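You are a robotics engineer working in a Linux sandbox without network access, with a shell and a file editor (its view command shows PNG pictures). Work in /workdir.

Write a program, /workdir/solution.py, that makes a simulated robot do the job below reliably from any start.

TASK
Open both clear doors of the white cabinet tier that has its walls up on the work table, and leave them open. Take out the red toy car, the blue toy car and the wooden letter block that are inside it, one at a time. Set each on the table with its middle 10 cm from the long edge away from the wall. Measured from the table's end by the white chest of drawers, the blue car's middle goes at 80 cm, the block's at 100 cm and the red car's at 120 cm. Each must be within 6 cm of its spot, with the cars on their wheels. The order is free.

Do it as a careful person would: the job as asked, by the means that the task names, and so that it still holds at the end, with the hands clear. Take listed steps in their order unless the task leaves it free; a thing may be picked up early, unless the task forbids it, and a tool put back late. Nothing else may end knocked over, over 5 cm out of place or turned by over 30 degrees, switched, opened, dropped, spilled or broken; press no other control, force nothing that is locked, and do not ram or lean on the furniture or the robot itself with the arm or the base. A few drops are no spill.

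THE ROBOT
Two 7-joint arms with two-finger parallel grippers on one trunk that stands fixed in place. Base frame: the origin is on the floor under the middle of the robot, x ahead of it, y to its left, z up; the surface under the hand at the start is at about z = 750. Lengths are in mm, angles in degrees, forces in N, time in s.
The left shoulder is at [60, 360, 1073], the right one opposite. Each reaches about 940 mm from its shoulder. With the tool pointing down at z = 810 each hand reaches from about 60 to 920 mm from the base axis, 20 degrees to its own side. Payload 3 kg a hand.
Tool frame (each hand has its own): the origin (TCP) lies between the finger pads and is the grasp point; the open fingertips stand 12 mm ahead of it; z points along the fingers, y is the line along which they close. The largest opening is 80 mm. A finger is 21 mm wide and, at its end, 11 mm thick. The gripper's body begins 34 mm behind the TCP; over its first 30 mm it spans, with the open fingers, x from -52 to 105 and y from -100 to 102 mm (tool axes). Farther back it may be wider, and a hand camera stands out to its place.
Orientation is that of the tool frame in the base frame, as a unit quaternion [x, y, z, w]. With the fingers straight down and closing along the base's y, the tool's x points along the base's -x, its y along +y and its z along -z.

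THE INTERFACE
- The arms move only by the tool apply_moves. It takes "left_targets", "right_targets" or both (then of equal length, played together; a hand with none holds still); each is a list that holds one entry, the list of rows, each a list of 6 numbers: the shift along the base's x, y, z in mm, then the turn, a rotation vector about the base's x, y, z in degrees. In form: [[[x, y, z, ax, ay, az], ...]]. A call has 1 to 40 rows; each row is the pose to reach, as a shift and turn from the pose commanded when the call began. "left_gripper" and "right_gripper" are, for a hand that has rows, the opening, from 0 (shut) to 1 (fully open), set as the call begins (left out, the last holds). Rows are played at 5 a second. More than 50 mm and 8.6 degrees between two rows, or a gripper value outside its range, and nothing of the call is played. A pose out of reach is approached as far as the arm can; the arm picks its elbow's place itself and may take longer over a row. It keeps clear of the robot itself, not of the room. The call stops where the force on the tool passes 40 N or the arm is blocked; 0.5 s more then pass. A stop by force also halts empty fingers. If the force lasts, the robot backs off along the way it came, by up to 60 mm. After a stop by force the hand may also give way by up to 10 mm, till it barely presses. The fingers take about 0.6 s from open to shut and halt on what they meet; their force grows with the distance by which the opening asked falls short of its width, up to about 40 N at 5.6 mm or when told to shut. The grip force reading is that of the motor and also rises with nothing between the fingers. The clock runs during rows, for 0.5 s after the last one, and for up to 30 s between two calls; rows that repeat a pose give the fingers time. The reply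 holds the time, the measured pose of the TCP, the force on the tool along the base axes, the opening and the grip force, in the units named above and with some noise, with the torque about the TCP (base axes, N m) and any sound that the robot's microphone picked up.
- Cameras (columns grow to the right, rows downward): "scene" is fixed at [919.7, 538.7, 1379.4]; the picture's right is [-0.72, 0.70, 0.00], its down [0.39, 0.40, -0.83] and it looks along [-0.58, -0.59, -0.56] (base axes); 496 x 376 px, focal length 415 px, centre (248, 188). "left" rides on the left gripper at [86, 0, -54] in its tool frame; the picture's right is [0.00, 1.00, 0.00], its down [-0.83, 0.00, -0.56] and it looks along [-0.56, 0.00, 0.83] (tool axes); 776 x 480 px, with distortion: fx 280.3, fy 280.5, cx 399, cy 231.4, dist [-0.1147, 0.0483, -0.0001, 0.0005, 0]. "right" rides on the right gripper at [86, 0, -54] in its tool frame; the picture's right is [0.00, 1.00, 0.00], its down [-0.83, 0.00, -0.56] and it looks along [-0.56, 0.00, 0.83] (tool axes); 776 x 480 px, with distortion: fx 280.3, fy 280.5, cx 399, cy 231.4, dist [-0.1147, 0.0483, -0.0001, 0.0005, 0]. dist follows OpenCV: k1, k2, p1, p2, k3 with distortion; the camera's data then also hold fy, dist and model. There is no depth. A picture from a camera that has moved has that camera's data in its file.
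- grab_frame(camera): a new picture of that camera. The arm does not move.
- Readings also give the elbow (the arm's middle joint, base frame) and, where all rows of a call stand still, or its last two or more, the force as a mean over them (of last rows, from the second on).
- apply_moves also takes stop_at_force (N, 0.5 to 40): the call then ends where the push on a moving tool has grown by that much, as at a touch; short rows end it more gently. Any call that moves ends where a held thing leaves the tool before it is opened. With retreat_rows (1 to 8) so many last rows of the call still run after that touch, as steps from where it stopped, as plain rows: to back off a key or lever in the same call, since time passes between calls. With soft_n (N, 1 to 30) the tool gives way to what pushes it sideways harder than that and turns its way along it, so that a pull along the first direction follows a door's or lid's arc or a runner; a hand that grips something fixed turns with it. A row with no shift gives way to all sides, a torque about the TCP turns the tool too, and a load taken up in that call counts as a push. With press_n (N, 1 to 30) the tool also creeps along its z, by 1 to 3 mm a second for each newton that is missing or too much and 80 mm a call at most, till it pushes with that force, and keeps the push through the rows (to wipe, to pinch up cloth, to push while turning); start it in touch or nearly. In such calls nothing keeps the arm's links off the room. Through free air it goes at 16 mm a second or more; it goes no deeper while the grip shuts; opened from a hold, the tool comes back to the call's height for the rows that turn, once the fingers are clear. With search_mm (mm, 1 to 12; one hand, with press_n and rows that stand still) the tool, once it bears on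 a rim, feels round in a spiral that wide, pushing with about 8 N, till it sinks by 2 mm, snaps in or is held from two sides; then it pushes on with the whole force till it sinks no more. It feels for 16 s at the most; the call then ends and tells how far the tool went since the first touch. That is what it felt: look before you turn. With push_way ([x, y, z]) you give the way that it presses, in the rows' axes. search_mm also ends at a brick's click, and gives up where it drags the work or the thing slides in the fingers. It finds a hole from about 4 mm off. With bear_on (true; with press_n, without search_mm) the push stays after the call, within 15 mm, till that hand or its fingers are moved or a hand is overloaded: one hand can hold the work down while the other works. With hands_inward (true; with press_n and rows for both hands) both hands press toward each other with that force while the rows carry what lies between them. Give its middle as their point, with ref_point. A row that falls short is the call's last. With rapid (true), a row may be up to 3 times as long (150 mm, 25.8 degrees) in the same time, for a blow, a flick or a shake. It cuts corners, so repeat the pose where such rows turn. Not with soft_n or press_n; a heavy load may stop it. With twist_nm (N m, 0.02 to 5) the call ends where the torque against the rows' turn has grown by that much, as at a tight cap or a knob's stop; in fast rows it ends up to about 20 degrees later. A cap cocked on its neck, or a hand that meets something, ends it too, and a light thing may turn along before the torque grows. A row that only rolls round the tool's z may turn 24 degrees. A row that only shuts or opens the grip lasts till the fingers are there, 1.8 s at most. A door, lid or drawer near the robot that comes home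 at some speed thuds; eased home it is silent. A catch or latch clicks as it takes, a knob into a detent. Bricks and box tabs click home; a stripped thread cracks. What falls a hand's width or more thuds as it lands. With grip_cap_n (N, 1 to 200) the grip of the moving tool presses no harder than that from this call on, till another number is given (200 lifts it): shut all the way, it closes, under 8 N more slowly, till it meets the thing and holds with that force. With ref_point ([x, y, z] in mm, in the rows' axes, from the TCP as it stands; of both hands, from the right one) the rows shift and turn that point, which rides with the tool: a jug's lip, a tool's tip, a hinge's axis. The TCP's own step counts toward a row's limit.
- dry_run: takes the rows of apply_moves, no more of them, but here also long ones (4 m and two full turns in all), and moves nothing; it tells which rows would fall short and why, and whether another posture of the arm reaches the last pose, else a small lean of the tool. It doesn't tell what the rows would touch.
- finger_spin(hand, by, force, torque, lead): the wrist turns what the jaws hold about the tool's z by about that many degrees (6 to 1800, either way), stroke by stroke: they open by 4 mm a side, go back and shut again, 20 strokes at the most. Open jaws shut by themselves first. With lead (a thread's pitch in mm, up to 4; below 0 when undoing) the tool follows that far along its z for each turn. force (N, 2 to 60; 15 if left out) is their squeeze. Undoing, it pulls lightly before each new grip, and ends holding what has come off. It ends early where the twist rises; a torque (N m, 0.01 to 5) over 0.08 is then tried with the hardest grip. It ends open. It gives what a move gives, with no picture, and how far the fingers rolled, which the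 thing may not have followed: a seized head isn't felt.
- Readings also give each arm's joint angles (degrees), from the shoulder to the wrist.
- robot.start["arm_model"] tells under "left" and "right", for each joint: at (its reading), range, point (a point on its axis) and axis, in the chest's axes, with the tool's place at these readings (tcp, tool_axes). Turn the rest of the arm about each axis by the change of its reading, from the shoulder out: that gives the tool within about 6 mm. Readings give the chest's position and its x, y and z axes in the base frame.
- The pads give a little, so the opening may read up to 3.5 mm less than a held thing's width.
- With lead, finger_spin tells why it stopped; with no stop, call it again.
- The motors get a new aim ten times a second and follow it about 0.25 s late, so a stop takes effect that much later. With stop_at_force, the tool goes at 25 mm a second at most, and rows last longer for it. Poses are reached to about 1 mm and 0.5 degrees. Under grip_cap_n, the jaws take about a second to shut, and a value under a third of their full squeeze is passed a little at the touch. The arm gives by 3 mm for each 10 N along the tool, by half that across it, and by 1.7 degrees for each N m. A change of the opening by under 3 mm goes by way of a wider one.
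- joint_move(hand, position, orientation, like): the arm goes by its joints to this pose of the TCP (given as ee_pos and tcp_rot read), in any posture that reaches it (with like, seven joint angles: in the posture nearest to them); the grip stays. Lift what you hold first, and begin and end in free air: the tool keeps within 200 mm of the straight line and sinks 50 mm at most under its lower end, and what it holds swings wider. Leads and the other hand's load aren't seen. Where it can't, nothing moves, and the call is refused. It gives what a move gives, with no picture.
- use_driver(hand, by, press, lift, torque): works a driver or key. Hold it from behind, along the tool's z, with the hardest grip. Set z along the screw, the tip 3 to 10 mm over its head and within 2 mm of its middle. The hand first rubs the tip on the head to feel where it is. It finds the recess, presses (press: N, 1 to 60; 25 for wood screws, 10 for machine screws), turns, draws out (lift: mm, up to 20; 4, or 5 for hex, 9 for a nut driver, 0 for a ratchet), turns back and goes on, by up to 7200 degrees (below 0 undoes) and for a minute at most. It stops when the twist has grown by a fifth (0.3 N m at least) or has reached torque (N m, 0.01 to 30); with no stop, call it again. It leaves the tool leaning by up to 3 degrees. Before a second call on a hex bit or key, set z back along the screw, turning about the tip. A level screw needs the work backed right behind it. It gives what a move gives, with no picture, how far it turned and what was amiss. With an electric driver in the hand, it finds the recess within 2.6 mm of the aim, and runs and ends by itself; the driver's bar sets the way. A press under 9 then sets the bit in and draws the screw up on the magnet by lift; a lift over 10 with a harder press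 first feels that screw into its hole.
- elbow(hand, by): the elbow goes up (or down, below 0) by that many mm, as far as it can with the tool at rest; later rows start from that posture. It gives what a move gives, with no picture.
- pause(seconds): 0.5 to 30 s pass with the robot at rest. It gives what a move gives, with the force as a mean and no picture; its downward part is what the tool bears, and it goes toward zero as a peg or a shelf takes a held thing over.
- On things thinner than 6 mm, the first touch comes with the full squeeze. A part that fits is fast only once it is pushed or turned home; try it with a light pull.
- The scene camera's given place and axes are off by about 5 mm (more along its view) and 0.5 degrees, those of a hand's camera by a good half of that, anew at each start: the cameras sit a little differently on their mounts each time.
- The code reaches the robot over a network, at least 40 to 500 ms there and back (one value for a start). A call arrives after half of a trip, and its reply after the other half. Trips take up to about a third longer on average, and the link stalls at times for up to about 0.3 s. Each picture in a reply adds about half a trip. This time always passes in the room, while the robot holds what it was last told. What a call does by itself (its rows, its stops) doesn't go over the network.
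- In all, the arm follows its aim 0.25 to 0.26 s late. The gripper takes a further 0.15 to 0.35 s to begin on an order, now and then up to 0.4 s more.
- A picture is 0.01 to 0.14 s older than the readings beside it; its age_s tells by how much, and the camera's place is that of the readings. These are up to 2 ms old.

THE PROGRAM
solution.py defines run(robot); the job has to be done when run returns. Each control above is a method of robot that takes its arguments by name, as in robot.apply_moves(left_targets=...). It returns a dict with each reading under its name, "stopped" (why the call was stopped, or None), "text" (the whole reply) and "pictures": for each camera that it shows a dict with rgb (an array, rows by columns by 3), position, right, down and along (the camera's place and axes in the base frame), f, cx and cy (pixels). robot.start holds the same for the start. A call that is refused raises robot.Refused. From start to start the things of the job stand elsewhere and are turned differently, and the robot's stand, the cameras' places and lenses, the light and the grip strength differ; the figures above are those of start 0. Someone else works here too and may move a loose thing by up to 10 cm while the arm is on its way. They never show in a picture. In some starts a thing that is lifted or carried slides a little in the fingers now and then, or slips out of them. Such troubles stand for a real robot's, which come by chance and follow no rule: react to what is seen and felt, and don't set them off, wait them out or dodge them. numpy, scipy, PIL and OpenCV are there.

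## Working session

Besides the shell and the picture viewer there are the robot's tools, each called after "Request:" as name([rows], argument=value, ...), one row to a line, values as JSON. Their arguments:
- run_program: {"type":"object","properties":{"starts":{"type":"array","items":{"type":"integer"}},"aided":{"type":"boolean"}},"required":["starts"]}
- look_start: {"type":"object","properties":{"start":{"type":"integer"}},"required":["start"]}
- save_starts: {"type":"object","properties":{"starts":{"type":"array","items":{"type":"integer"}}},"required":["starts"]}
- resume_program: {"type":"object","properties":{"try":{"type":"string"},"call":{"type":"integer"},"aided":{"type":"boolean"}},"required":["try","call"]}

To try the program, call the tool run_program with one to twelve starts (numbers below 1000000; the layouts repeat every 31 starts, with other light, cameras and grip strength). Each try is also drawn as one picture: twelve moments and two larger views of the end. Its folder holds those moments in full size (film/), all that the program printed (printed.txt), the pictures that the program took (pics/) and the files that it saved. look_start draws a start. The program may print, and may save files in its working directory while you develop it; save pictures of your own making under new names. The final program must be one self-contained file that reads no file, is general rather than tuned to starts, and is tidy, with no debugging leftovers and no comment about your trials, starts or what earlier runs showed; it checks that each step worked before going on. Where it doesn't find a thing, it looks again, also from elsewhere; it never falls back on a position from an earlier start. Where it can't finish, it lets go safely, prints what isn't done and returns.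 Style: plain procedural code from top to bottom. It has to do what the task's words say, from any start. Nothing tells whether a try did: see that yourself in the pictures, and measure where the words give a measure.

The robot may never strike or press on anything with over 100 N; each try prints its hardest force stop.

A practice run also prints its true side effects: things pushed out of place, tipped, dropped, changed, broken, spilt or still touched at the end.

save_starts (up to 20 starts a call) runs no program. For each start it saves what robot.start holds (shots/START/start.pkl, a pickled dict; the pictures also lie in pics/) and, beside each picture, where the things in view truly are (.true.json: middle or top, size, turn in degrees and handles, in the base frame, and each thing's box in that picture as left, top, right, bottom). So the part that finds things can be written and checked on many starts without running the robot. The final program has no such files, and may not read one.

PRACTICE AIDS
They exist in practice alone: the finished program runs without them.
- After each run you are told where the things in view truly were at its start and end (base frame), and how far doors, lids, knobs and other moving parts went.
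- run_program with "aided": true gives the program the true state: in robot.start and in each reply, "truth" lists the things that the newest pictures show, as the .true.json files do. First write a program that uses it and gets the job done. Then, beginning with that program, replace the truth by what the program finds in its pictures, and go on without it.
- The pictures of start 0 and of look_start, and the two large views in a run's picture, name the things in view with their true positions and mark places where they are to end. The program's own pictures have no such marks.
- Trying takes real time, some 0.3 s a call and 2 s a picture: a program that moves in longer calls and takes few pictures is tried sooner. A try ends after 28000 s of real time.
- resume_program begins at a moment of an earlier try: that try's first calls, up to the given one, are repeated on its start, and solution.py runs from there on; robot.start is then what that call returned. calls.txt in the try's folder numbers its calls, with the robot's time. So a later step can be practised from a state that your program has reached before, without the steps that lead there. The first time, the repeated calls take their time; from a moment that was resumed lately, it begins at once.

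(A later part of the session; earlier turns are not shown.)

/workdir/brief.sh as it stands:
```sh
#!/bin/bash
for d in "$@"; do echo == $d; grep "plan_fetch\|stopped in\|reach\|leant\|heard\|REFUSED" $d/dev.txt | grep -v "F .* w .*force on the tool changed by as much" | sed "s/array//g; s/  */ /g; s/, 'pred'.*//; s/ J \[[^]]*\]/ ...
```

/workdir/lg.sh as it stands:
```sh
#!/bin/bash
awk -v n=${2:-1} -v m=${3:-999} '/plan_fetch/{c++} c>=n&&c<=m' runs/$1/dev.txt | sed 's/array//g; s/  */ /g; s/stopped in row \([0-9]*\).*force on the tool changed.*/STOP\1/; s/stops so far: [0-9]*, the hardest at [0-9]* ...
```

View /workdir/runs/025_start101/film.png

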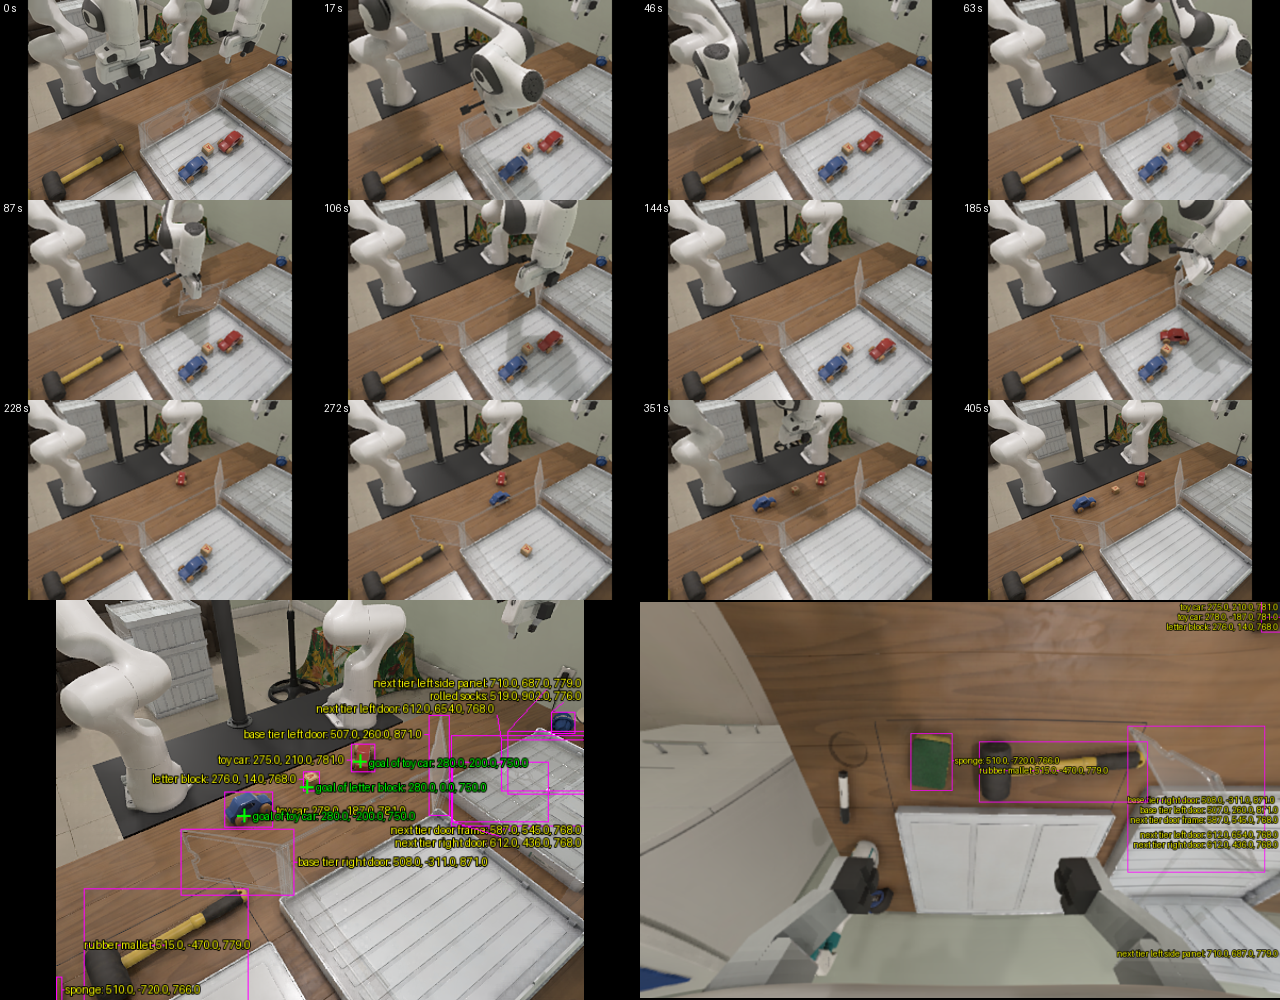

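Request:
run_program(starts=[130,131,135,136,138,140,141,143], aided=true)

```text
start 130: the program ran to its end; ended at 478 s after 184 calls; force stops 0; side effects: none; picture: runs/026_start130/film.png
truly, at the start (base frame, mm): base tier left door middle [584.0, 62.0, 871.0], turned to 0.0 degrees (shut 0.0, open 150.0); base tier right door middle [584.0, -156.0, 871.0], turned to 0.0 degrees (shut 0.0, open 150.0); toy car middle [765.0, 63.0, 794.0], turned -90.0 degrees; work table front strip top [305.0, 0.0, 750.0], turned -90.0 degrees; toy car middle [765.0, -157.0, 794.0], turned -90.0 degrees; letter block middle [735.0, -47.0, 781.0], turned -90.0 degrees; base tier left snap bead middle [785.0, 186.0, 967.0], slid to 0.0 (shut 0.0, open 4.0); base tier right snap bead middle [785.0, -280.0, 967.0], slid to 0.0 (shut 0.0, open 4.0); base tier front snap bead middle [586.0, -47.0, 967.0], slid to 0.0 (shut 0.0, open 4.0); base tier left side panel middle [785.0, 188.0, 872.0], turned to 90.0 degrees (shut 0.0, open 90.0); base tier right side panel middle [785.0, -282.0, 872.0], turned to 90.0 degrees (shut 0.0, open 90.0); base tier door frame middle [584.0, -47.0, 846.0], turned to 90.0 degrees (shut 0.0, open 90.0); next tier right side panel middle [710.0, 381.0, 779.0], turned to -0.0 degrees (shut 0.0, open 90.0); next tier right door middle [612.0, 414.0, 768.0], turned to -0.0 degrees (shut 0.0, open 150.0); next tier door frame middle [587.0, 523.0, 768.0], turned to -0.0 degrees (shut 0.0, open 90.0); next tier back snap bead middle [712.0, 523.0, 766.0], slid to 0.0 (shut 0.0, open 4.0)
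truly, at the end (base frame, mm): base tier left door middle [505.0, 236.0, 871.0], turned to 132.5 degrees (shut 0.0, open 150.0); base tier right door middle [510.0, -335.0, 871.0], turned to 136.1 degrees (shut 0.0, open 150.0); toy car middle [284.0, 204.0, 781.0], turned -90.0 degrees; work table front strip top [305.0, 0.0, 750.0], turned -90.0 degrees; toy car middle [284.0, -200.0, 781.0], turned 89.0 degrees; letter block middle [283.0, 2.0, 768.0], turned 0.0 degrees; rubber mallet middle [515.0, -470.0, 779.0], turned -86.0 degrees; sponge middle [510.0, -720.0, 766.0]; next tier left door middle [612.0, 632.0, 768.0], turned to -0.0 degrees (shut 0.0, open 150.0); next tier door frame middle [587.0, 523.0, 768.0], turned to -0.0 degrees (shut 0.0, open 90.0); next tier left side panel middle [710.0, 665.0, 779.0], turned to -0.0 degrees (shut 0.0, open 90.0)
truly, parts that move: base tier left door turns from 0 (shut) to 150 (open) degrees: 0 at the start, 0 to 132.5 on the way, 132.5 at the end; base tier right door turns from 0 (shut) to 150 (open) degrees: 0 at the start, 0 to 136.2 on the way, 136.1 at the end; base tier left snap bead slides from 0 (shut) to 4 (open) mm: 0 at the start, 0 to 0 on the way, 0 at the end; base tier right snap bead slides from 0 (shut) to 4 (open) mm: 0 at the start, 0 to 0 on the way, 0 at the end; base tier front snap bead slides from 0 (shut) to 4 (open) mm: 0 at the start, 0 to 0 on the way, 0 at the end; base tier left side panel turns from 0 (shut) to 90 (open) degrees: 90 at the start, 90 to 90 on the way, 90 at the end; base tier right side panel turns from 0 (shut) to 90 (open) degrees: 90 at the start, 90 to 90 on the way, 90 at the end; base tier door frame turns from 0 (shut) to 90 (open) degrees: 90 at the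 start, 89.8 to 90 on the way, 90 at the end
Done: both doors are open and the three toys are on their spots.

start 131: the program ran to its end; ended at 567 s after 225 calls; force stops 0; side effects: none; picture: runs/026_start131/film.png
truly, at the start (base frame, mm): base tier left door middle [584.0, 87.0, 871.0], turned to 0.0 degrees (shut 0.0, open 150.0); base tier right door middle [584.0, -131.0, 871.0], turned to 0.0 degrees (shut 0.0, open 150.0); toy car middle [765.0, 88.0, 794.0], turned -90.0 degrees; work table front strip top [305.0, 0.0, 750.0], turned -90.0 degrees; toy car middle [765.0, -132.0, 794.0], turned -90.0 degrees; letter block middle [735.0, -22.0, 781.0], turned -90.0 degrees; base tier right snap bead middle [785.0, -256.0, 967.0], slid to 0.0 (shut 0.0, open 4.0); base tier front snap bead middle [586.0, -22.0, 967.0], slid to 0.0 (shut 0.0, open 4.0); base tier right side panel middle [785.0, -257.0, 872.0], turned to 90.0 degrees (shut 0.0, open 90.0); base tier door frame middle [584.0, -22.0, 846.0], turned to 90.0 degrees (shut 0.0, open 90.0); base tier left snap bead middle [785.0, 211.0, 967.0], slid to 0.0 (shut 0.0, open 4.0); base tier left side panel middle [785.0, 213.0, 872.0], turned to 90.0 degrees (shut 0.0, open 90.0); base tier middle [785.0, -22.0, 769.0], turned -90.0 degrees; rubber mallet middle [515.0, -470.0, 779.0], turned -86.0 degrees; next tier right door middle [612.0, 439.0, 768.0], turned to -0.0 degrees (shut 0.0, open 150.0); base tier back panel middle [986.0, -22.0, 866.0], turned to 90.0 degrees (shut 0.0, open 90.0)
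truly, at the end (base frame, mm): base tier left door middle [510.0, 264.0, 871.0], turned to 134.8 degrees (shut 0.0, open 150.0); base tier right door middle [532.0, -326.0, 871.0], turned to 150.0 degrees (shut 0.0, open 150.0); toy car middle [279.0, 203.0, 781.0], turned 45.0 degrees; work table front strip top [305.0, 0.0, 750.0], turned -90.0 degrees; toy car middle [279.0, -194.0, 781.0], turned 90.0 degrees; letter block middle [278.0, 3.0, 768.0], turned 1.0 degrees; rubber mallet middle [515.0, -470.0, 779.0], turned -86.0 degrees; sponge middle [510.0, -720.0, 766.0]; next tier left door middle [612.0, 657.0, 768.0], turned to -0.0 degrees (shut 0.0, open 150.0); next tier door frame middle [587.0, 548.0, 768.0], turned to -0.0 degrees (shut 0.0, open 90.0); rolled socks middle [519.0, 902.0, 776.0]; next tier right door middle [612.0, 439.0, 768.0], turned to -0.0 degrees (shut 0.0, open 150.0); next tier left side panel middle [710.0, 690.0, 779.0], turned to -0.0 degrees (shut 0.0, open 90.0)
truly, parts that move: base tier left door turns from 0 (shut) to 150 (open) degrees: 0 at the start, 0 to 134.8 on the way, 134.8 at the end; base tier right door turns from 0 (shut) to 150 (open) degrees: 0 at the start, 0 to 150 on the way, 150 at the end; base tier right snap bead slides from 0 (shut) to 4 (open) mm: 0 at the start, 0 to 0 on the way, 0 at the end; base tier front snap bead slides from 0 (shut) to 4 (open) mm: 0 at the start, 0 to 0 on the way, 0 at the end; base tier right side panel turns from 0 (shut) to 90 (open) degrees: 90 at the start, 90 to 90 on the way, 90 at the end; base tier door frame turns from 0 (shut) to 90 (open) degrees: 90 at the start, 89.9 to 90 on the way, 90 at the end; base tier left snap bead slides from 0 (shut) to 4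 (open) mm: 0 at the start, 0 to 0 on the way, 0 at the end; base tier left side panel turns from 0 (shut) to 90 (open) degrees: 90 at the start, 90 to 90 on the way, 90 at the end
Done: both doors are open and the three toys are on their spots.

start 135: the program ran to its end; ended at 682 s after 262 calls; force stops 1, the hardest at 40 N; side effects: none; picture: runs/026_start135/film.png
truly, at the start (base frame, mm): base tier left door middle [608.0, 109.0, 871.0], turned to 0.0 degrees (shut 0.0, open 150.0); base tier right door middle [608.0, -109.0, 871.0], turned to 0.0 degrees (shut 0.0, open 150.0); toy car middle [789.0, 110.0, 794.0], turned -90.0 degrees; work table front strip top [305.0, 0.0, 750.0], turned -90.0 degrees; toy car middle [789.0, -110.0, 794.0], turned -90.0 degrees; letter block middle [759.0, 0.0, 781.0], turned -90.0 degrees; base tier front snap bead middle [610.0, 0.0, 967.0], slid to 0.0 (shut 0.0, open 4.0); base tier right snap bead middle [809.0, -233.0, 967.0], slid to 0.0 (shut 0.0, open 4.0); base tier left side panel middle [809.0, 235.0, 872.0], turned to 90.0 degrees (shut 0.0, open 90.0); base tier door frame middle [608.0, 0.0, 846.0], turned to 90.0 degrees (shut 0.0, open 90.0); base tier right side panel middle [809.0, -235.0, 872.0], turned to 90.0 degrees (shut 0.0, open 90.0); next tier right door middle [636.0, 461.0, 768.0], turned to -0.0 degrees (shut 0.0, open 150.0); next tier right side panel middle [734.0, 428.0, 779.0], turned to -0.0 degrees (shut 0.0, open 90.0); next tier door frame middle [611.0, 570.0, 768.0], turned to -0.0 degrees (shut 0.0, open 90.0); next tier back snap bead middle [736.0, 570.0, 766.0], slid to 0.0 (shut 0.0, open 4.0); base tier middle [809.0, 0.0, 769.0],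 turned -90.0 degrees
truly, at the end (base frame, mm): base tier left door middle [531.0, 286.0, 871.0], turned to 134.0 degrees (shut 0.0, open 150.0); base tier right door middle [533.0, -288.0, 871.0], turned to 136.0 degrees (shut 0.0, open 150.0); toy car middle [277.0, 200.0, 781.0], turned 90.0 degrees; work table front strip top [305.0, 0.0, 750.0], turned -90.0 degrees; toy car middle [277.0, -200.0, 781.0], turned -90.0 degrees; letter block middle [278.0, 2.0, 768.0], turned -180.0 degrees; rubber mallet middle [515.0, -470.0, 779.0], turned -86.0 degrees; sponge middle [510.0, -720.0, 766.0]; next tier door frame middle [611.0, 570.0, 768.0], turned to -0.0 degrees (shut 0.0, open 90.0); next tier left door middle [636.0, 679.0, 768.0], turned to -0.0 degrees (shut 0.0, open 150.0); rolled socks middle [519.0, 902.0, 776.0]; next tier right door middle [636.0, 461.0, 768.0], turned to -0.0 degrees (shut 0.0, open 150.0)
truly, parts that move: base tier left door turns from 0 (shut) to 150 (open) degrees: 0 at the start, 0 to 134 on the way, 134 at the end; base tier right door turns from 0 (shut) to 150 (open) degrees: 0 at the start, 0 to 136.1 on the way, 136 at the end; base tier front snap bead slides from 0 (shut) to 4 (open) mm: 0 at the start, 0 to 0 on the way, 0 at the end; base tier right snap bead slides from 0 (shut) to 4 (open) mm: 0 at the start, 0 to 0 on the way, 0 at the end; base tier left side panel turns from 0 (shut) to 90 (open) degrees: 90 at the start, 90 to 90 on the way, 90 at the end; base tier door frame turns from 0 (shut) to 90 (open) degrees: 90 at the start, 89.8 to 90 on the way, 90 at the end; base tier right side panel turns from 0 (shut) to 90 (open) degrees: 90 at the start, 90 to 90 on the way, 90 at the end; next tier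 right door turns from 0 (shut) to 150 (open) degrees: -0 at the start, -0 to -0 on the way, -0 at the end
Done: both doors are open and the three toys are on their spots.

start 136: the program ran to its end; ended at 462 s after 182 calls; force stops 0; side effects: none; picture: runs/026_start136/film.png
truly, at the start (base frame, mm): base tier left door middle [597.0, 109.0, 871.0], turned to 0.0 degrees (shut 0.0, open 150.0); base tier right door middle [597.0, -109.0, 871.0], turned to 0.0 degrees (shut 0.0, open 150.0); toy car middle [778.0, 110.0, 794.0], turned -90.0 degrees; work table front strip top [305.0, 0.0, 750.0], turned -90.0 degrees; toy car middle [778.0, -110.0, 794.0], turned -90.0 degrees; letter block middle [748.0, 0.0, 781.0], turned -90.0 degrees; base tier left snap bead middle [798.0, 233.0, 967.0], slid to 0.0 (shut 0.0, open 4.0); base tier left side panel middle [798.0, 235.0, 872.0], turned to 90.0 degrees (shut 0.0, open 90.0); base tier front snap bead middle [599.0, 0.0, 967.0], slid to 0.0 (shut 0.0, open 4.0); base tier door frame middle [597.0, 0.0, 846.0], turned to 90.0 degrees (shut 0.0, open 90.0); base tier right snap bead middle [798.0, -234.0, 967.0], slid to 0.0 (shut 0.0, open 4.0); next tier right side panel middle [723.0, 428.0, 779.0], turned to -0.0 degrees (shut 0.0, open 90.0); base tier right side panel middle [798.0, -235.0, 872.0], turned to 90.0 degrees (shut 0.0, open 90.0); next tier right door middle [625.0, 461.0, 768.0], turned to -0.0 degrees (shut 0.0, open 150.0); base tier middle [798.0, 0.0, 769.0], turned -90.0 degrees; rubber mallet middle [515.0, -470.0, 779.0], turned -86.0 degrees
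truly, at the end (base frame, mm): base tier left door middle [517.0, 281.0, 871.0], turned to 134.0 degrees (shut 0.0, open 150.0); base tier right door middle [525.0, -293.0, 871.0], turned to 136.5 degrees (shut 0.0, open 150.0); toy car middle [281.0, 209.0, 781.0], turned 90.0 degrees; work table front strip top [305.0, 0.0, 750.0], turned -90.0 degrees; toy car middle [281.0, -193.0, 781.0], turned -90.0 degrees; letter block middle [275.0, 8.0, 768.0], turned 0.0 degrees; rubber mallet middle [515.0, -470.0, 779.0], turned -86.0 degrees; sponge middle [510.0, -720.0, 766.0]; next tier door frame middle [600.0, 570.0, 768.0], turned to -0.0 degrees (shut 0.0, open 90.0); next tier left door middle [625.0, 679.0, 768.0], turned to -0.0 degrees (shut 0.0, open 150.0); rolled socks middle [519.0, 902.0, 776.0]; next tier right door middle [625.0, 461.0, 768.0], turned to -0.0 degrees (shut 0.0, open 150.0)
truly, parts that move: base tier left door turns from 0 (shut) to 150 (open) degrees: 0 at the start, 0 to 134.1 on the way, 134 at the end; base tier right door turns from 0 (shut) to 150 (open) degrees: 0 at the start, 0 to 136.6 on the way, 136.5 at the end; base tier left snap bead slides from 0 (shut) to 4 (open) mm: 0 at the start, 0 to 0 on the way, 0 at the end; base tier left side panel turns from 0 (shut) to 90 (open) degrees: 90 at the start, 90 to 90 on the way, 90 at the end; base tier front snap bead slides from 0 (shut) to 4 (open) mm: 0 at the start, 0 to 0 on the way, 0 at the end; base tier door frame turns from 0 (shut) to 90 (open) degrees: 90 at the start, 90 to 90 on the way, 90 at the end; base tier right snap bead slides from 0 (shut) to 4 (open) mm: 0 at the start, 0 to 0 on the way, 0 at the end; next tier right side panel turns from 0 (shut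) to 90 (open) degrees: -0 at the start, -0 to -0 on the way, -0 at the end
Done: both doors are open and the three toys are on their spots.

start 138: the program ran to its end; ended at 331 s after 123 calls; force stops 0; side effects: none; picture: runs/026_start138/film.png
truly, at the start (base frame, mm): base tier left door middle [608.0, 109.0, 871.0], turned to 0.0 degrees (shut 0.0, open 150.0); base tier right door middle [608.0, -109.0, 871.0], turned to 0.0 degrees (shut 0.0, open 150.0); toy car middle [789.0, 110.0, 794.0], turned -90.0 degrees; work table front strip top [355.0, 0.0, 750.0], turned -90.0 degrees; toy car middle [789.0, -110.0, 794.0], turned -90.0 degrees; letter block middle [759.0, 0.0, 781.0], turned -90.0 degrees; base tier right snap bead middle [809.0, -233.0, 967.0], slid to 0.0 (shut 0.0, open 4.0); base tier front snap bead middle [610.0, 0.0, 967.0], slid to 0.0 (shut 0.0, open 4.0); base tier right side panel middle [809.0, -235.0, 872.0], turned to 90.0 degrees (shut 0.0, open 90.0); base tier door frame middle [608.0, 0.0, 846.0], turned to 90.0 degrees (shut 0.0, open 90.0); base tier left snap bead middle [809.0, 233.0, 967.0], slid to 0.0 (shut 0.0, open 4.0); base tier left side panel middle [809.0, 235.0, 872.0], turned to 90.0 degrees (shut 0.0, open 90.0); base tier middle [809.0, 0.0, 769.0], turned -90.0 degrees; next tier right door middle [636.0, 461.0, 768.0], turned to -0.0 degrees (shut 0.0, open 150.0); next tier right side panel middle [734.0, 428.0, 779.0], turned to -0.0 degrees (shut 0.0, open 90.0); rubber mallet middle [565.0, -470.0, 779.0], turned -86.0 degrees
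truly, at the end (base frame, mm): base tier left door middle [528.0, 285.0, 871.0], turned to 134.1 degrees (shut 0.0, open 150.0); base tier right door middle [533.0, -288.0, 871.0], turned to 135.7 degrees (shut 0.0, open 150.0); toy car middle [332.0, 215.0, 781.0], turned 90.0 degrees; work table front strip top [355.0, 0.0, 750.0], turned -90.0 degrees; toy car middle [334.0, -186.0, 781.0], turned 0.0 degrees; letter block middle [336.0, 13.0, 768.0], turned 0.0 degrees; sponge middle [560.0, -720.0, 766.0]; rubber mallet middle [565.0, -470.0, 779.0], turned -86.0 degrees; next tier door frame middle [611.0, 570.0, 768.0], turned to -0.0 degrees (shut 0.0, open 90.0); next tier left door middle [636.0, 679.0, 768.0], turned to -0.0 degrees (shut 0.0, open 150.0); rolled socks middle [569.0, 902.0, 776.0]; next tier right door middle [636.0, 461.0, 768.0], turned to -0.0 degrees (shut 0.0, open 150.0)
truly, parts that move: base tier left door turns from 0 (shut) to 150 (open) degrees: 0 at the start, 0 to 134.1 on the way, 134.1 at the end; base tier right door turns from 0 (shut) to 150 (open) degrees: 0 at the start, 0 to 135.8 on the way, 135.7 at the end; base tier right snap bead slides from 0 (shut) to 4 (open) mm: 0 at the start, 0 to 0 on the way, 0 at the end; base tier front snap bead slides from 0 (shut) to 4 (open) mm: 0 at the start, 0 to 0 on the way, 0 at the end; base tier right side panel turns from 0 (shut) to 90 (open) degrees: 90 at the start, 90 to 90 on the way, 90 at the end; base tier door frame turns from 0 (shut) to 90 (open) degrees: 90 at the start, 89.9 to 90 on the way, 90 at the end; base tier left snap bead slides from 0 (shut) to 4 (open) mm: 0 at the start, 0 to 0 on the way, 0 at the end; base tier left side panel turns from 0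 (shut) to 90 (open) degrees: 90 at the start, 90 to 90 on the way, 90 at the end
Done: both doors are open and the three toys are on their spots.

start 140: the program ran to its end; ended at 324 s after 136 calls; force stops 0; side effects: none; picture: runs/026_start140/film.png
truly, at the start (base frame, mm): base tier left door middle [563.0, 59.0, 871.0], turned to 0.0 degrees (shut 0.0, open 150.0); base tier right door middle [563.0, -159.0, 871.0], turned to 0.0 degrees (shut 0.0, open 150.0); toy car middle [744.0, 60.0, 794.0], turned -90.0 degrees; work table front strip top [305.0, -50.0, 750.0], turned -90.0 degrees; toy car middle [744.0, -160.0, 794.0], turned -90.0 degrees; letter block middle [714.0, -50.0, 781.0], turned -90.0 degrees; base tier left snap bead middle [764.0, 183.0, 967.0], slid to 0.0 (shut 0.0, open 4.0); base tier right snap bead middle [764.0, -284.0, 967.0], slid to 0.0 (shut 0.0, open 4.0); base tier left side panel middle [764.0, 185.0, 872.0], turned to 90.0 degrees (shut 0.0, open 90.0); base tier right side panel middle [764.0, -285.0, 872.0], turned to 90.0 degrees (shut 0.0, open 90.0); next tier right side panel middle [689.0, 378.0, 779.0], turned to -0.0 degrees (shut 0.0, open 90.0); base tier front snap bead middle [565.0, -50.0, 967.0], slid to 0.0 (shut 0.0, open 4.0); next tier right door middle [591.0, 411.0, 768.0], turned to -0.0 degrees (shut 0.0, open 150.0); base tier door frame middle [563.0, -50.0, 846.0], turned to 90.0 degrees (shut 0.0, open 90.0); rubber mallet middle [515.0, -520.0, 779.0], turned -86.0 degrees; next tier door frame middle [566.0, 520.0, 768.0], turned to -0.0 degrees (shut 0.0, open 90.0)
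truly, at the end (base frame, mm): base tier left door middle [486.0, 235.0, 871.0], turned to 134.0 degrees (shut 0.0, open 150.0); base tier right door middle [485.0, -335.0, 871.0], turned to 133.6 degrees (shut 0.0, open 150.0); toy car middle [282.0, 157.0, 781.0], turned 90.0 degrees; work table front strip top [305.0, -50.0, 750.0], turned -90.0 degrees; toy car middle [281.0, -241.0, 781.0], turned -90.0 degrees; letter block middle [282.0, -42.0, 768.0], turned -90.0 degrees; rubber mallet middle [515.0, -520.0, 779.0], turned -86.0 degrees; sponge middle [510.0, -770.0, 766.0]; next tier left door middle [591.0, 629.0, 768.0], turned to -0.0 degrees (shut 0.0, open 150.0); next tier door frame middle [566.0, 520.0, 768.0], turned to -0.0 degrees (shut 0.0, open 90.0); rolled socks middle [519.0, 852.0, 776.0]; next tier left side panel middle [689.0, 662.0, 779.0], turned to -0.0 degrees (shut 0.0, open 90.0)
truly, parts that move: base tier left door turns from 0 (shut) to 150 (open) degrees: 0 at the start, 0 to 134 on the way, 134 at the end; base tier right door turns from 0 (shut) to 150 (open) degrees: 0 at the start, 0 to 133.8 on the way, 133.6 at the end; base tier left snap bead slides from 0 (shut) to 4 (open) mm: 0 at the start, 0 to 0 on the way, 0 at the end; base tier right snap bead slides from 0 (shut) to 4 (open) mm: 0 at the start, 0 to 0 on the way, 0 at the end; base tier left side panel turns from 0 (shut) to 90 (open) degrees: 90 at the start, 90 to 90 on the way, 90 at the end; base tier right side panel turns from 0 (shut) to 90 (open) degrees: 90 at the start, 90 to 90 on the way, 90 at the end; next tier right side panel turns from 0 (shut) to 90 (open) degrees: -0 at the start, -0 to -0 on the way, -0 at the end; base tier front snap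 bead slides from 0 (shut) to 4 (open) mm: 0 at the start, 0 to 0 on the way, 0 at the end
Done: both doors are open and the three toys are on their spots.

start 141: the program ran to its end; ended at 320 s after 129 calls; force stops 0; side effects: none; picture: runs/026_start141/film.png
truly, at the start (base frame, mm): base tier left door middle [604.0, 109.0, 871.0], turned to 0.0 degrees (shut 0.0, open 150.0); base tier right door middle [604.0, -109.0, 871.0], turned to 0.0 degrees (shut 0.0, open 150.0); toy car middle [785.0, 110.0, 794.0], turned -90.0 degrees; work table front strip top [355.0, 0.0, 750.0], turned -90.0 degrees; toy car middle [785.0, -110.0, 794.0], turned -90.0 degrees; letter block middle [755.0, 0.0, 781.0], turned -90.0 degrees; base tier front snap bead middle [606.0, 0.0, 967.0], slid to 0.0 (shut 0.0, open 4.0); base tier door frame middle [604.0, 0.0, 846.0], turned to 90.0 degrees (shut 0.0, open 90.0); base tier right side panel middle [805.0, -235.0, 872.0], turned to 90.0 degrees (shut 0.0, open 90.0); base tier left side panel middle [805.0, 235.0, 872.0], turned to 90.0 degrees (shut 0.0, open 90.0); next tier right door middle [632.0, 461.0, 768.0], turned to -0.0 degrees (shut 0.0, open 150.0); next tier right side panel middle [730.0, 428.0, 779.0], turned to -0.0 degrees (shut 0.0, open 90.0); next tier door frame middle [607.0, 570.0, 768.0], turned to -0.0 degrees (shut 0.0, open 90.0)
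truly, at the end (base frame, mm): base tier left door middle [526.0, 283.0, 871.0], turned to 134.4 degrees (shut 0.0, open 150.0); base tier right door middle [530.0, -290.0, 871.0], turned to 135.3 degrees (shut 0.0, open 150.0); toy car middle [329.0, 211.0, 781.0], turned 90.0 degrees; work table front strip top [355.0, 0.0, 750.0], turned -90.0 degrees; toy car middle [331.0, -194.0, 781.0], turned 0.0 degrees; letter block middle [327.0, 7.0, 768.0], turned 1.0 degrees; sponge middle [560.0, -720.0, 766.0]; rubber mallet middle [565.0, -470.0, 779.0], turned -86.0 degrees; next tier door frame middle [607.0, 570.0, 768.0], turned to -0.0 degrees (shut 0.0, open 90.0); next tier left door middle [632.0, 679.0, 768.0], turned to -0.0 degrees (shut 0.0, open 150.0); rolled socks middle [569.0, 902.0, 776.0]; next tier right door middle [632.0, 461.0, 768.0], turned to -0.0 degrees (shut 0.0, open 150.0)
truly, parts that move: base tier left door turns from 0 (shut) to 150 (open) degrees: 0 at the start, 0 to 134.4 on the way, 134.4 at the end; base tier right door turns from 0 (shut) to 150 (open) degrees: 0 at the start, 0 to 135.8 on the way, 135.3 at the end; base tier front snap bead slides from 0 (shut) to 4 (open) mm: 0 at the start, 0 to 0 on the way, 0 at the end; base tier door frame turns from 0 (shut) to 90 (open) degrees: 90 at the start, 90 to 90 on the way, 90 at the end; base tier right side panel turns from 0 (shut) to 90 (open) degrees: 90 at the start, 90 to 90 on the way, 90 at the end; base tier left side panel turns from 0 (shut) to 90 (open) degrees: 90 at the start, 90 to 90 on the way, 90 at the end; next tier right door turns from 0 (shut) to 150 (open) degrees: -0 at the start, -0 to -0 on the way, -0 at the end; next tier right side panel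 turns from 0 (shut) to 90 (open) degrees: -0 at the start, -0 to -0 on the way, -0 at the end
Done: both doors are open and the three toys are on their spots.

start 143: the program ran to its end; ended at 379 s after 135 calls; force stops 0; side effects: none; picture: runs/026_start143/film.png
truly, at the start (base frame, mm): base tier left door middle [584.0, 60.0, 871.0], turned to 0.0 degrees (shut 0.0, open 150.0); base tier right door middle [584.0, -158.0, 871.0], turned to 0.0 degrees (shut 0.0, open 150.0); toy car middle [765.0, 61.0, 794.0], turned -90.0 degrees; work table front strip top [305.0, 0.0, 750.0], turned -90.0 degrees; toy car middle [765.0, -159.0, 794.0], turned -90.0 degrees; letter block middle [735.0, -49.0, 781.0], turned -90.0 degrees; base tier left snap bead middle [785.0, 184.0, 967.0], slid to 0.0 (shut 0.0, open 4.0); base tier right snap bead middle [785.0, -283.0, 967.0], slid to 0.0 (shut 0.0, open 4.0); base tier front snap bead middle [586.0, -49.0, 967.0], slid to 0.0 (shut 0.0, open 4.0); base tier left side panel middle [785.0, 186.0, 872.0], turned to 90.0 degrees (shut 0.0, open 90.0); base tier right side panel middle [785.0, -284.0, 872.0], turned to 90.0 degrees (shut 0.0, open 90.0); base tier door frame middle [584.0, -49.0, 846.0], turned to 90.0 degrees (shut 0.0, open 90.0); next tier right side panel middle [710.0, 379.0, 779.0], turned to -0.0 degrees (shut 0.0, open 90.0); next tier right door middle [612.0, 412.0, 768.0], turned to -0.0 degrees (shut 0.0, open 150.0); rubber mallet middle [515.0, -470.0, 779.0], turned -86.0 degrees; base tier back snap bead middle [984.0, -49.0, 967.0], slid to 0.0 (shut 0.0, open 4.0)
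truly, at the end (base frame, mm): base tier left door middle [505.0, 234.0, 871.0], turned to 132.0 degrees (shut 0.0, open 150.0); base tier right door middle [510.0, -337.0, 871.0], turned to 135.6 degrees (shut 0.0, open 150.0); toy car middle [277.0, 209.0, 781.0], turned 0.0 degrees; work table front strip top [305.0, 0.0, 750.0], turned -90.0 degrees; toy car middle [277.0, -192.0, 781.0], turned 90.0 degrees; letter block middle [276.0, 9.0, 768.0], turned 1.0 degrees; rubber mallet middle [515.0, -470.0, 779.0], turned -86.0 degrees; sponge middle [510.0, -720.0, 766.0]; next tier left door middle [612.0, 630.0, 768.0], turned to -0.0 degrees (shut 0.0, open 150.0); next tier door frame middle [587.0, 521.0, 768.0], turned to -0.0 degrees (shut 0.0, open 90.0); rolled socks middle [519.0, 902.0, 776.0]; next tier left side panel middle [710.0, 663.0, 779.0], turned to -0.0 degrees (shut 0.0, open 90.0)
truly, parts that move: base tier left door turns from 0 (shut) to 150 (open) degrees: 0 at the start, 0 to 132 on the way, 132 at the end; base tier right door turns from 0 (shut) to 150 (open) degrees: 0 at the start, 0 to 135.7 on the way, 135.6 at the end; base tier left snap bead slides from 0 (shut) to 4 (open) mm: 0 at the start, 0 to 0 on the way, 0 at the end; base tier right snap bead slides from 0 (shut) to 4 (open) mm: 0 at the start, 0 to 0 on the way, 0 at the end; base tier front snap bead slides from 0 (shut) to 4 (open) mm: 0 at the start, 0 to 0 on the way, 0 at the end; base tier left side panel turns from 0 (shut) to 90 (open) degrees: 90 at the start, 90 to 90 on the way, 90 at the end; base tier right side panel turns from 0 (shut) to 90 (open) degrees: 90 at the start, 90 to 90 on the way, 90 at the end; base tier door frame turns from 0 (shut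) to 90 (open) degrees: 90 at the start, 90 to 90 on the way, 90 at the end
Done: both doors are open and the three toys are on their spots.
```

```bash
cd /workdir; W=130 ./brief.sh runs/026_start13[0156]
```

```text
== runs/026_start130
 > plan_fetch ('red car', 'right', ([761.2, 57.5, 804.2, -89. , 0. , 30. ]) gap 30 -> ([284.6, 201.8, 791.2, -0.3, 0. , 30. ])
57 144.2 a r [762 30 860] F [0 0 0] w 0.0 stopped in row 4 (right hand): the held thing left the tool
 > plan_fetch ('red car', 'left', ([752.3, 41.8, 796. , -89.6, 0. , 0. ]) gap 20 -> ([ 411.8, -148.2, 783. , -90.3, 0. , 0. ])
 > plan_fetch ('red car', 'right', ([ 409.5, -148.7, 788.1, 89.8, 0. , 20. ]) gap 65 -> ([284.6, 201.8, 788.1, 89.7, 0. , 20. ])
 > plan_fetch ('blue car', 'right', ([ 761.9, -159.7, 797.4, -90.3, 0. , 10. ]) gap 31 -> ([412.1, -48.2, 784.4, 89.7, 0. , 10. ])
 > plan_fetch ('blue car', 'left', ([412.1, -48.7, 783. , -90.2, 0. , 0. ]) gap 63 -> ([ 282.7, -198.2, 783. , -90.3, 0. , 0. ])
121 316.5 a l [409 -47 847] F [ 0 0 -1] w 0.0 stopped in row 4 (left hand): the held thing left the tool
 > plan_fetch ('blue car', 'left', ([407.9, -51.7, 788.1, -88.1, 0. , 20. ]) gap 65 -> ([ 282.7, -198.2, 788.1, -90.3, 0. , 20. ])
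 > plan_fetch ('block', 'right', ([732.1, -52.4, 791.1, 90. , 10. , -20. ]) gap 39 -> ([283.7, 1.8, 778.1, 179.7, 0. , -20. ])
== runs/026_start131
 > plan_fetch ('red car', 'left', ([766.3, 90.6, 796. , 89.7, 0. , 0. ]) gap 29 -> ([ 417.4, -115.9, 783. , -90. , 0. , 0. ])
 > plan_fetch ('red car', 'right', ([ 420.1, -116.5, 784.4, 89.5, 0. , 10. ]) gap 60 -> ([278.8, 202.7, 784.4, 90. , 0. , 10. ])
75 180.6 a r [ 418 -104 849] F [0 0 1] w 0.0 stopped in row 1 (right hand): the held thing left the tool
 > plan_fetch ('red car', 'right', ([ 417.5, -109.8, 791.2, 89.7, 0. , 30. ]) gap 58 -> ([278.8, 202.7, 791.2, 45. , 0. , 30. ])
 > plan_fetch ('blue car', 'right', ([ 764.1, -135.3, 797.4, -89.4, 0. , 10. ]) gap 28 -> ([412.9, -27.2, 784.4, 90. , 0. , 10. ])
107 263.8 a r [ 744 -136 1025] F [0 0 1] w 0.1 heard: thud stopped in row 6 (right hand): the held thing left the tool
 > plan_fetch ('blue car', 'right', ([ 795.4, -135.9, 798.3, 151. , 11. , 10. ]) gap 14 -> ([ 413.7, -124.8, 792.1, 0. , -40. , 10
132 324.7 a r [ 445 -120 923] F [1 1 0] w 0.0 heard: thud stopped in row 25 (right hand): the held thing left the tool
 > plan_fetch ('blue car', 'left', ([ 380.3, -270.9, 785. , -15.7, -21. , 0. ]) gap 51 -> ([413.6, -20.6, 789.8, 0. , 40. , 0. ])
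 > plan_fetch ('blue car', 'left', ([413.3, -31.2, 783. , 1.3, 0. , 0. ]) gap 115 -> ([ 278.9, -197.3, 783. , -90. , 0. , 0. ])
 > plan_fetch ('block', 'right', ([732.4, -20.5, 791.1, 81.2, 10. , -20. ]) gap 21 -> ([278.9, 2.7, 778.1, 180. , 0. , -20. ])
== runs/026_start135
 > plan_fetch ('red car', 'left', ([784.3, 113.6, 796. , 89.6, 0. , 0. ]) gap 29 -> ([432.2, -93.1, 783. , -90. , 0. , 0. ])
73 175.9 a l [440 -57 824] F [-2 -1 1] w 0.0 stops so far: 1, the hardest at 40 N stopped in row 7 (left hand): the force on the t
 > plan_fetch ('red car', 'right', ([464.9, -25.6, 783. , 79.9, 0. , 0. ]) gap 30 -> ([277.4, 202. , 783. , 90. , 0. , 0. ])
 > plan_fetch ('blue car', 'right', ([ 784.4, -109.4, 796. , -90.2, 0. , 0. ]) gap 29 -> ([432. , 97.9, 783. , 90. , 0. , 0. ])
109 269.9 a r [ 472 -96 1025] F [0 1 0] w 0.1 heard: thud stops so far: 1, the hardest at 40 N stopped in row 20 (right hand): the
 > plan_fetch ('blue car', 'left', ([ 339.3, -395.2, 790.3, -28.7, -10. , -10. ]) gap 59 -> ([ 437.9, -104.3, 792.1, -90. , 40. , 
129 322.9 a l [ 438 -103 826] F [1 0 0] w 0.0 stops so far: 1, the hardest at 40 N stopped in row 2 (left hand): the held thing le
 > plan_fetch None 9.9s
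 > plan_fetch ('block', 'left', ([760.4, 0.7, 784. , 82.5, 0. , 30. ]) gap 22 -> ([277.4, 2. , 771. , 0. , 0. , 30. ])
149 381.3 a l [314 8 806] F [0 0 1] w 0.0 heard: thud stops so far: 1, the hardest at 40 N stopped in row 22 (left hand): the held
 > plan_fetch ('block', 'left', ([414.2, 26.1, 771. , -84.4, 0. , 10. ]) gap 38 -> ([277.4, 2. , 771. , -90. , 0. , 10. ])
166 428.6 a l [420 18 835] F [0 0 0] w 0.1 stops so far: 1, the hardest at 40 N stopped in row 4 (left hand): the held thing left 
 > plan_fetch ('block', 'right', ([418.3, 23. , 771. , 93.8, 0. , 10. ]) gap 38 -> ([277.4, 2. , 771. , 90. , 0. , 10. ])
 > plan_fetch None 9.8s
 > plan_fetch ('blue car', 'left', ([476.2, -39.8, 790. , -88.9, 0. , 0. ]) gap 21 -> ([433.3, -0.6, 790. , 0. , 40. , 0. ])
 > plan_fetch ('blue car', 'left', ([433.8, -13.8, 783. , -1.2, 0. , 0. ]) gap 54 -> ([ 277.4, -198. , 783. , -90. , 0. , 0. ])
== runs/026_start136
 > plan_fetch ('red car', 'left', ([773.1, 107.4, 796. , 91. , 0. , 0. ]) gap 29 -> ([ 425.5, -105.3, 783. , -90. , 0. , 0. ])
60 146.8 a l [453 47 862] F [1 0 0] w 0.0 heard: thud stopped in row 26 (left hand): the held thing left the tool
 > plan_fetch ('red car', 'right', ([407.9, 56. , 783. , 124.6, 0. , 0. ]) gap 87 -> ([280.6, 208.6, 783. , 90. , 0. , 0. ])
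 > plan_fetch ('blue car', 'right', ([ 774.8, -113.7, 796. , -89.7, 0. , 0. ]) gap 30 -> ([423.9, 91.9, 783. , 90. , 0. , 0. ])
94 238.2 a r [ 757 -112 1026] F [0 0 0] w 0.0 heard: thud stopped in row 6 (right hand): the held thing left the tool
 > plan_fetch ('blue car', 'right', ([ 761.9, -112. , 796. , 90.9, 0. , 0. ]) gap 15 -> ([422.4, 91.4, 783. , 90. , 0. , 0. ])
 > plan_fetch ('blue car', 'left', ([422.3, 90.8, 784.4, -89.9, 0. , 10. ]) gap 46 -> ([ 280.8, -191.4, 784.4, -90. , 0. , 10. ])
125 317.7 a l [421 79 849] F [0 1 0] w 0.1 stopped in row 4 (left hand): the held thing left the tool
 > plan_fetch ('blue car', 'left', ([415.7, 75.2, 791.2, -80.8, 0. , 30. ]) gap 60 -> ([ 280.8, -191.4, 791.2, -90. , 0. , 30. ])
 > plan_fetch ('block', 'right', ([746.2, -5.2, 792.7, 85. , 10. , -30. ]) gap 23 -> ([280.7, 8.6, 779.7, 180. , 0. , -30. ])
```

```bash
cd /workdir && W=260 ./lg.sh 026_start135 1 1 | grep -v see_ | cut -c1-330; grep "^73 " runs/026_start135/dev.txt; echo; W=200 ./lg.sh 026_start135 4 6 | grep -v "see_\| j " | sed 's/ J \[[^]]*\]//; s/stops so far: 1, the hardest at 40 N//' | head -32
```

```text
 > plan_fetch ('red car', 'left', ([784.3, 113.6, 796. , 89.6, 0. , 0. ]), 29, ([ 62., 22., -46., 96., 17., 69., 101.]), ([432.2, -93.1, 783. , -90. , 0. , 0. ]), 'pred', ([ 39., 66., -33., 63., 35., 60., 94.]), ([ 76., 37., -25., 117., 29., 32., -59.])) 3.1s
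63 149.3 j l [ 654 114 1075] F [1 1 0] w 79.9 J [ 59 21 -43 96 15 69 103]
64 150.6 a l [ 763 114 1025] F [1 0 0] w 70.1 J [ 42 45 -36 66 25 77 98]
65 PIC 7 [('toy', 786, 110, 794, -90.0, 0), ('toy', 786, -110, 794, -90.0, 0), ('let', 756, 0, 781, -90.0, 0)] [[605.0, 0.0]] [134.0, 136.0]
66 158.6 a l [785 107 860] F [ 0 -1 0] w 70.1 J [ 38 60 -32 64 30 64 96]
67 PIC 8 [('toy', 786, 110, 794, -90.0, 0), ('toy', 786, -110, 794, -90.0, 0), ('let', 756, 0, 781, -90.0, 0)] [[605.0, 0.0]] [134.0, 136.0]
68 162.9 a l [785 108 797] F [0 0 0] w 70.1 J [ 37 66 -29 62 31 59 96]
69 164.6 a l [785 108 797] F [-1 0 0] w 37.8 J [ 37 66 -29 62 31 59 96]
70 166.1 a l [784 108 860] F [-1 0 -1] w 37.8 J [ 39 60 -33 64 31 64 96]
71 168.0 a l [ 763 114 1026] F [1 0 0] w 37.8 J [ 42 45 -36 66 25 76 98]
72 173.9 a l [463 59 860] F [ 1 0 -2] w 37.8 J [ 72 16 -34 137 18 31 -51]
73 175.9 a l [440 -57 824] F [-2 -1 1] w 0.0 J [ 73 28 -24 123 20 32 -56]  stopped in row 7 (left hand): the force on the tool passed its limit at 40 N (the readings are from after the stop); the commanded
74 181.0 a l [ 624 115 1075] F [0 0 1] w 0.0 J [ 68 17 -49 103 14 67 90] 
75 182.6 a l [ 763 114 1026] F [1 0 0] w 0.0 J [ 44 47 -41 65 29 78 97] 
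76 183.8 a l [ 700 114 1074] F [0 0 0] w 0.0 J [ 56 32 -47 83 24 75 98] 
77 185.4 a l [ 700 115 1074] F [-1 1 0] w 79.8 J [ 56 33 -47 83 24 75 98] 
78 187.7 j l [ 532 6 1075] F [1 0 0] w 79.8 J [ 42 7 -5 109 0 64 36] 
79 PIC 9 [('toy', 466, -28, 781, 80.0, 0), ('toy', 786, -110, 794, -90.0, 0), ('let', 756, 0, 781, -90.0, 0)] [[605.0, 0.0]] [134.0, 136.0]
80 190.1 j l [ 702 31 1075] F [0 0 0] w 79.8 J [28 33 -2 71 1 76 27] 
81 PIC 10 [('toy', 466, -28, 781, 80.0, 0), ('toy', 786, -110, 794, -90.0, 0), ('let', 756, 0, 781, -90.0, 0)] [[605.0, 0.0]] [134.0, 136.0]
82 194.4 j l [ 327 32 1075] F [-1 0 0] w 79.8 J [ 47 -19 1 137 7 67 45] 
83 PIC 11 [('toy', 466, -28, 781, 80.0, 0), ('toy', 786, -110, 794, -90.0, 0), ('let', 756, 0, 781, -90.0, 0)] [[605.0, 0.0]] [134.0, 136.0]
73 175.9 a l [440 -57 824] F [-2 -1  1] w 0.0 J [ 73  28 -24 123  20  32 -56] stops so far: 1, the hardest at 40 N stopped in row 7 (left hand): the force on the tool passed its limit at 40 N (the readings are from after the stop); the commanded

 > plan_fetch ('blue car', 'left', ([ 339.3, -395.2, 790.3, -28.7, -10. , -10. ]), 59, ([ 45., 44., 39., 65., -29., 65., 54.]), ([ 437.9, -104.3, 792.1, -90. , 40. , -10. ]), 'pred', ([ 50., 68., 30.,
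120 298.9 a l [ 335 -380 1025] F [ 1 0 -1] w 79.8 
121 PIC 20 [('toy', 277, 200, 781, 90.0, 0), ('toy', 333, -395, 781, -27.0, 90), ('let', 756, 0, 781, -90.0, 0)] [] [134.0, 136.0]
122 307.5 a l [ 332 -367 853] F [ 0 0 -1] w 79.8 
123 PIC 21 [('toy', 277, 200, 781, 90.0, 0), ('toy', 333, -395, 781, -27.0, 90), ('let', 756, 0, 781, -90.0, 0)] [] [134.0, 136.0]
124 312.7 a l [ 338 -384 790] F [0 0 0] w 79.8 
125 314.5 a l [ 338 -384 790] F [1 0 3] w 51.6 
126 316.1 a l [ 331 -367 854] F [ 0 -1 -1] w 51.6 
127 316.9 a l [ 335 -379 854] F [ 0 2 -1] w 51.6 
128 321.9 a l [ 438 -103 827] F [ 0 0 -1] w 41.7 
129 322.9 a l [ 438 -103 826] F [1 0 0] w 0.0  stopped in row 2 (left hand): the held thing left the tool; the commanded pose is now the measured one
130 324.3 a l [ 438 -103 826] F [1 0 0] w 51.4 
131 326.3 a l [ 372 -104 829] F [-1 0 -1] w 51.4 
132 328.1 a l [ 372 -103 1075] F [ 0 0 -1] w 51.4 
133 329.4 a l [ 372 -103 1075] F [0 1 0] w 79.8 
135 PIC 22 [('toy', 277, 200, 781, 90.0, 0), ('toy', 507, -108, 779, -89.0, 111), ('let', 756, 0, 781, -90.0, 0)] [[605.0, 0.0]] [134.0, 136.0]
137 PIC 23 [('toy', 277, 200, 781, 90.0, 0), ('toy', 507, -108, 779, -89.0, 111), ('let', 756, 0, 781, -90.0, 0)] [[605.0, 0.0]] [134.0, 136.0]
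139 PIC 24 [('toy', 277, 200, 781, 90.0, 0), ('toy', 507, -108, 779, -89.0, 111), ('let', 756, 0, 781, -90.0, 0)] [[605.0, 0.0]] [134.0, 136.0]
 > plan_fetch None 9.9s
 > plan_fetch ('block', 'left', ([760.4, 0.7, 784. , 82.5, 0. , 30. ]), 22, ([18., 19., 5., 97., 32., 60., 90.]), ([277.4, 2. , 771. , 0. , 0. , 30. ]), 'pred', ([19., 64., 6., 63., 32., 50., 83.]), (
141 358.2 a l [ 762 33 1025] F [0 0 0] w 68.2 
142 PIC 25 [('toy', 277, 200, 781, 90.0, 0), ('toy', 507, -108, 779, -89.0, 111), ('let', 756, 0, 781, -90.0, 0)] [[605.0, 0.0]] [134.0, 136.0]
143 367.2 a l [760 32 840] F [0 0 0] w 68.2 
144 PIC 26 [('toy', 277, 200, 781, 90.0, 0), ('toy', 507, -108, 779, -89.0, 111), ('let', 756, 0, 781, -90.0, 0)] [[605.0, 0.0]] [134.0, 136.0]
145 371.1 a l [755 0 784] F [ 1 -1 0] w 68.2 
146 372.8 a l [755 0 785] F [ 0 0 -1] w 35.7 
147 374.2 a l [760 31 840] F [-1 -1 -1] w 35.7 
148 376.3 a l [ 762 33 1024] F [ 0 -1 0] w 35.7 
149 381.3 a l [314 8 806] F [0 0 1] w 0.0 heard: thud  stopped in row 22 (left hand): the held thing left the tool; the commanded pose is now the measured one
150 385.2 a l [ 764 33 1024] F [0 0 1] w 0.0 
151 386.9 a l [ 702 32 1074] F [ 0 0 -1] w 0.0 
152 389.1 a l [ 701 33 1074] F [0 0 0] w 79.6 
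```

```bash
cd /workdir && grep PIC runs/026_start131/dev.txt | awk '{k=$NF; if (k!=p) print; p=k}' | cut -c1-200
```

```text
4 PIC 0 [('toy', 765, 88, 794, -90.0, 0), ('toy', 765, -132, 794, -90.0, 0), ('let', 735, -22, 781, -90.0, 0)] [] [0.0, 0.0]
28 PIC 3 [('toy', 765, 88, 794, -90.0, 0), ('toy', 765, -132, 794, -90.0, 0), ('let', 735, -22, 781, -90.0, 0)] [[584.0, -22.0]] [-0.0, 136.1]
47 PIC 4 [('toy', 765, 88, 794, -90.0, 0), ('toy', 764, -132, 794, -90.0, 0), ('let', 734, -22, 781, -90.0, 0)] [[584.0, -22.0]] [134.8, 136.2]
137 PIC 27 [('toy', 279, 203, 781, 45.0, 0), ('toy', 378, -275, 779, 164.0, 111), ('let', 735, -22, 781, -90.0, 0)] [[584.0, -22.0]] [134.8, 150.0]
```

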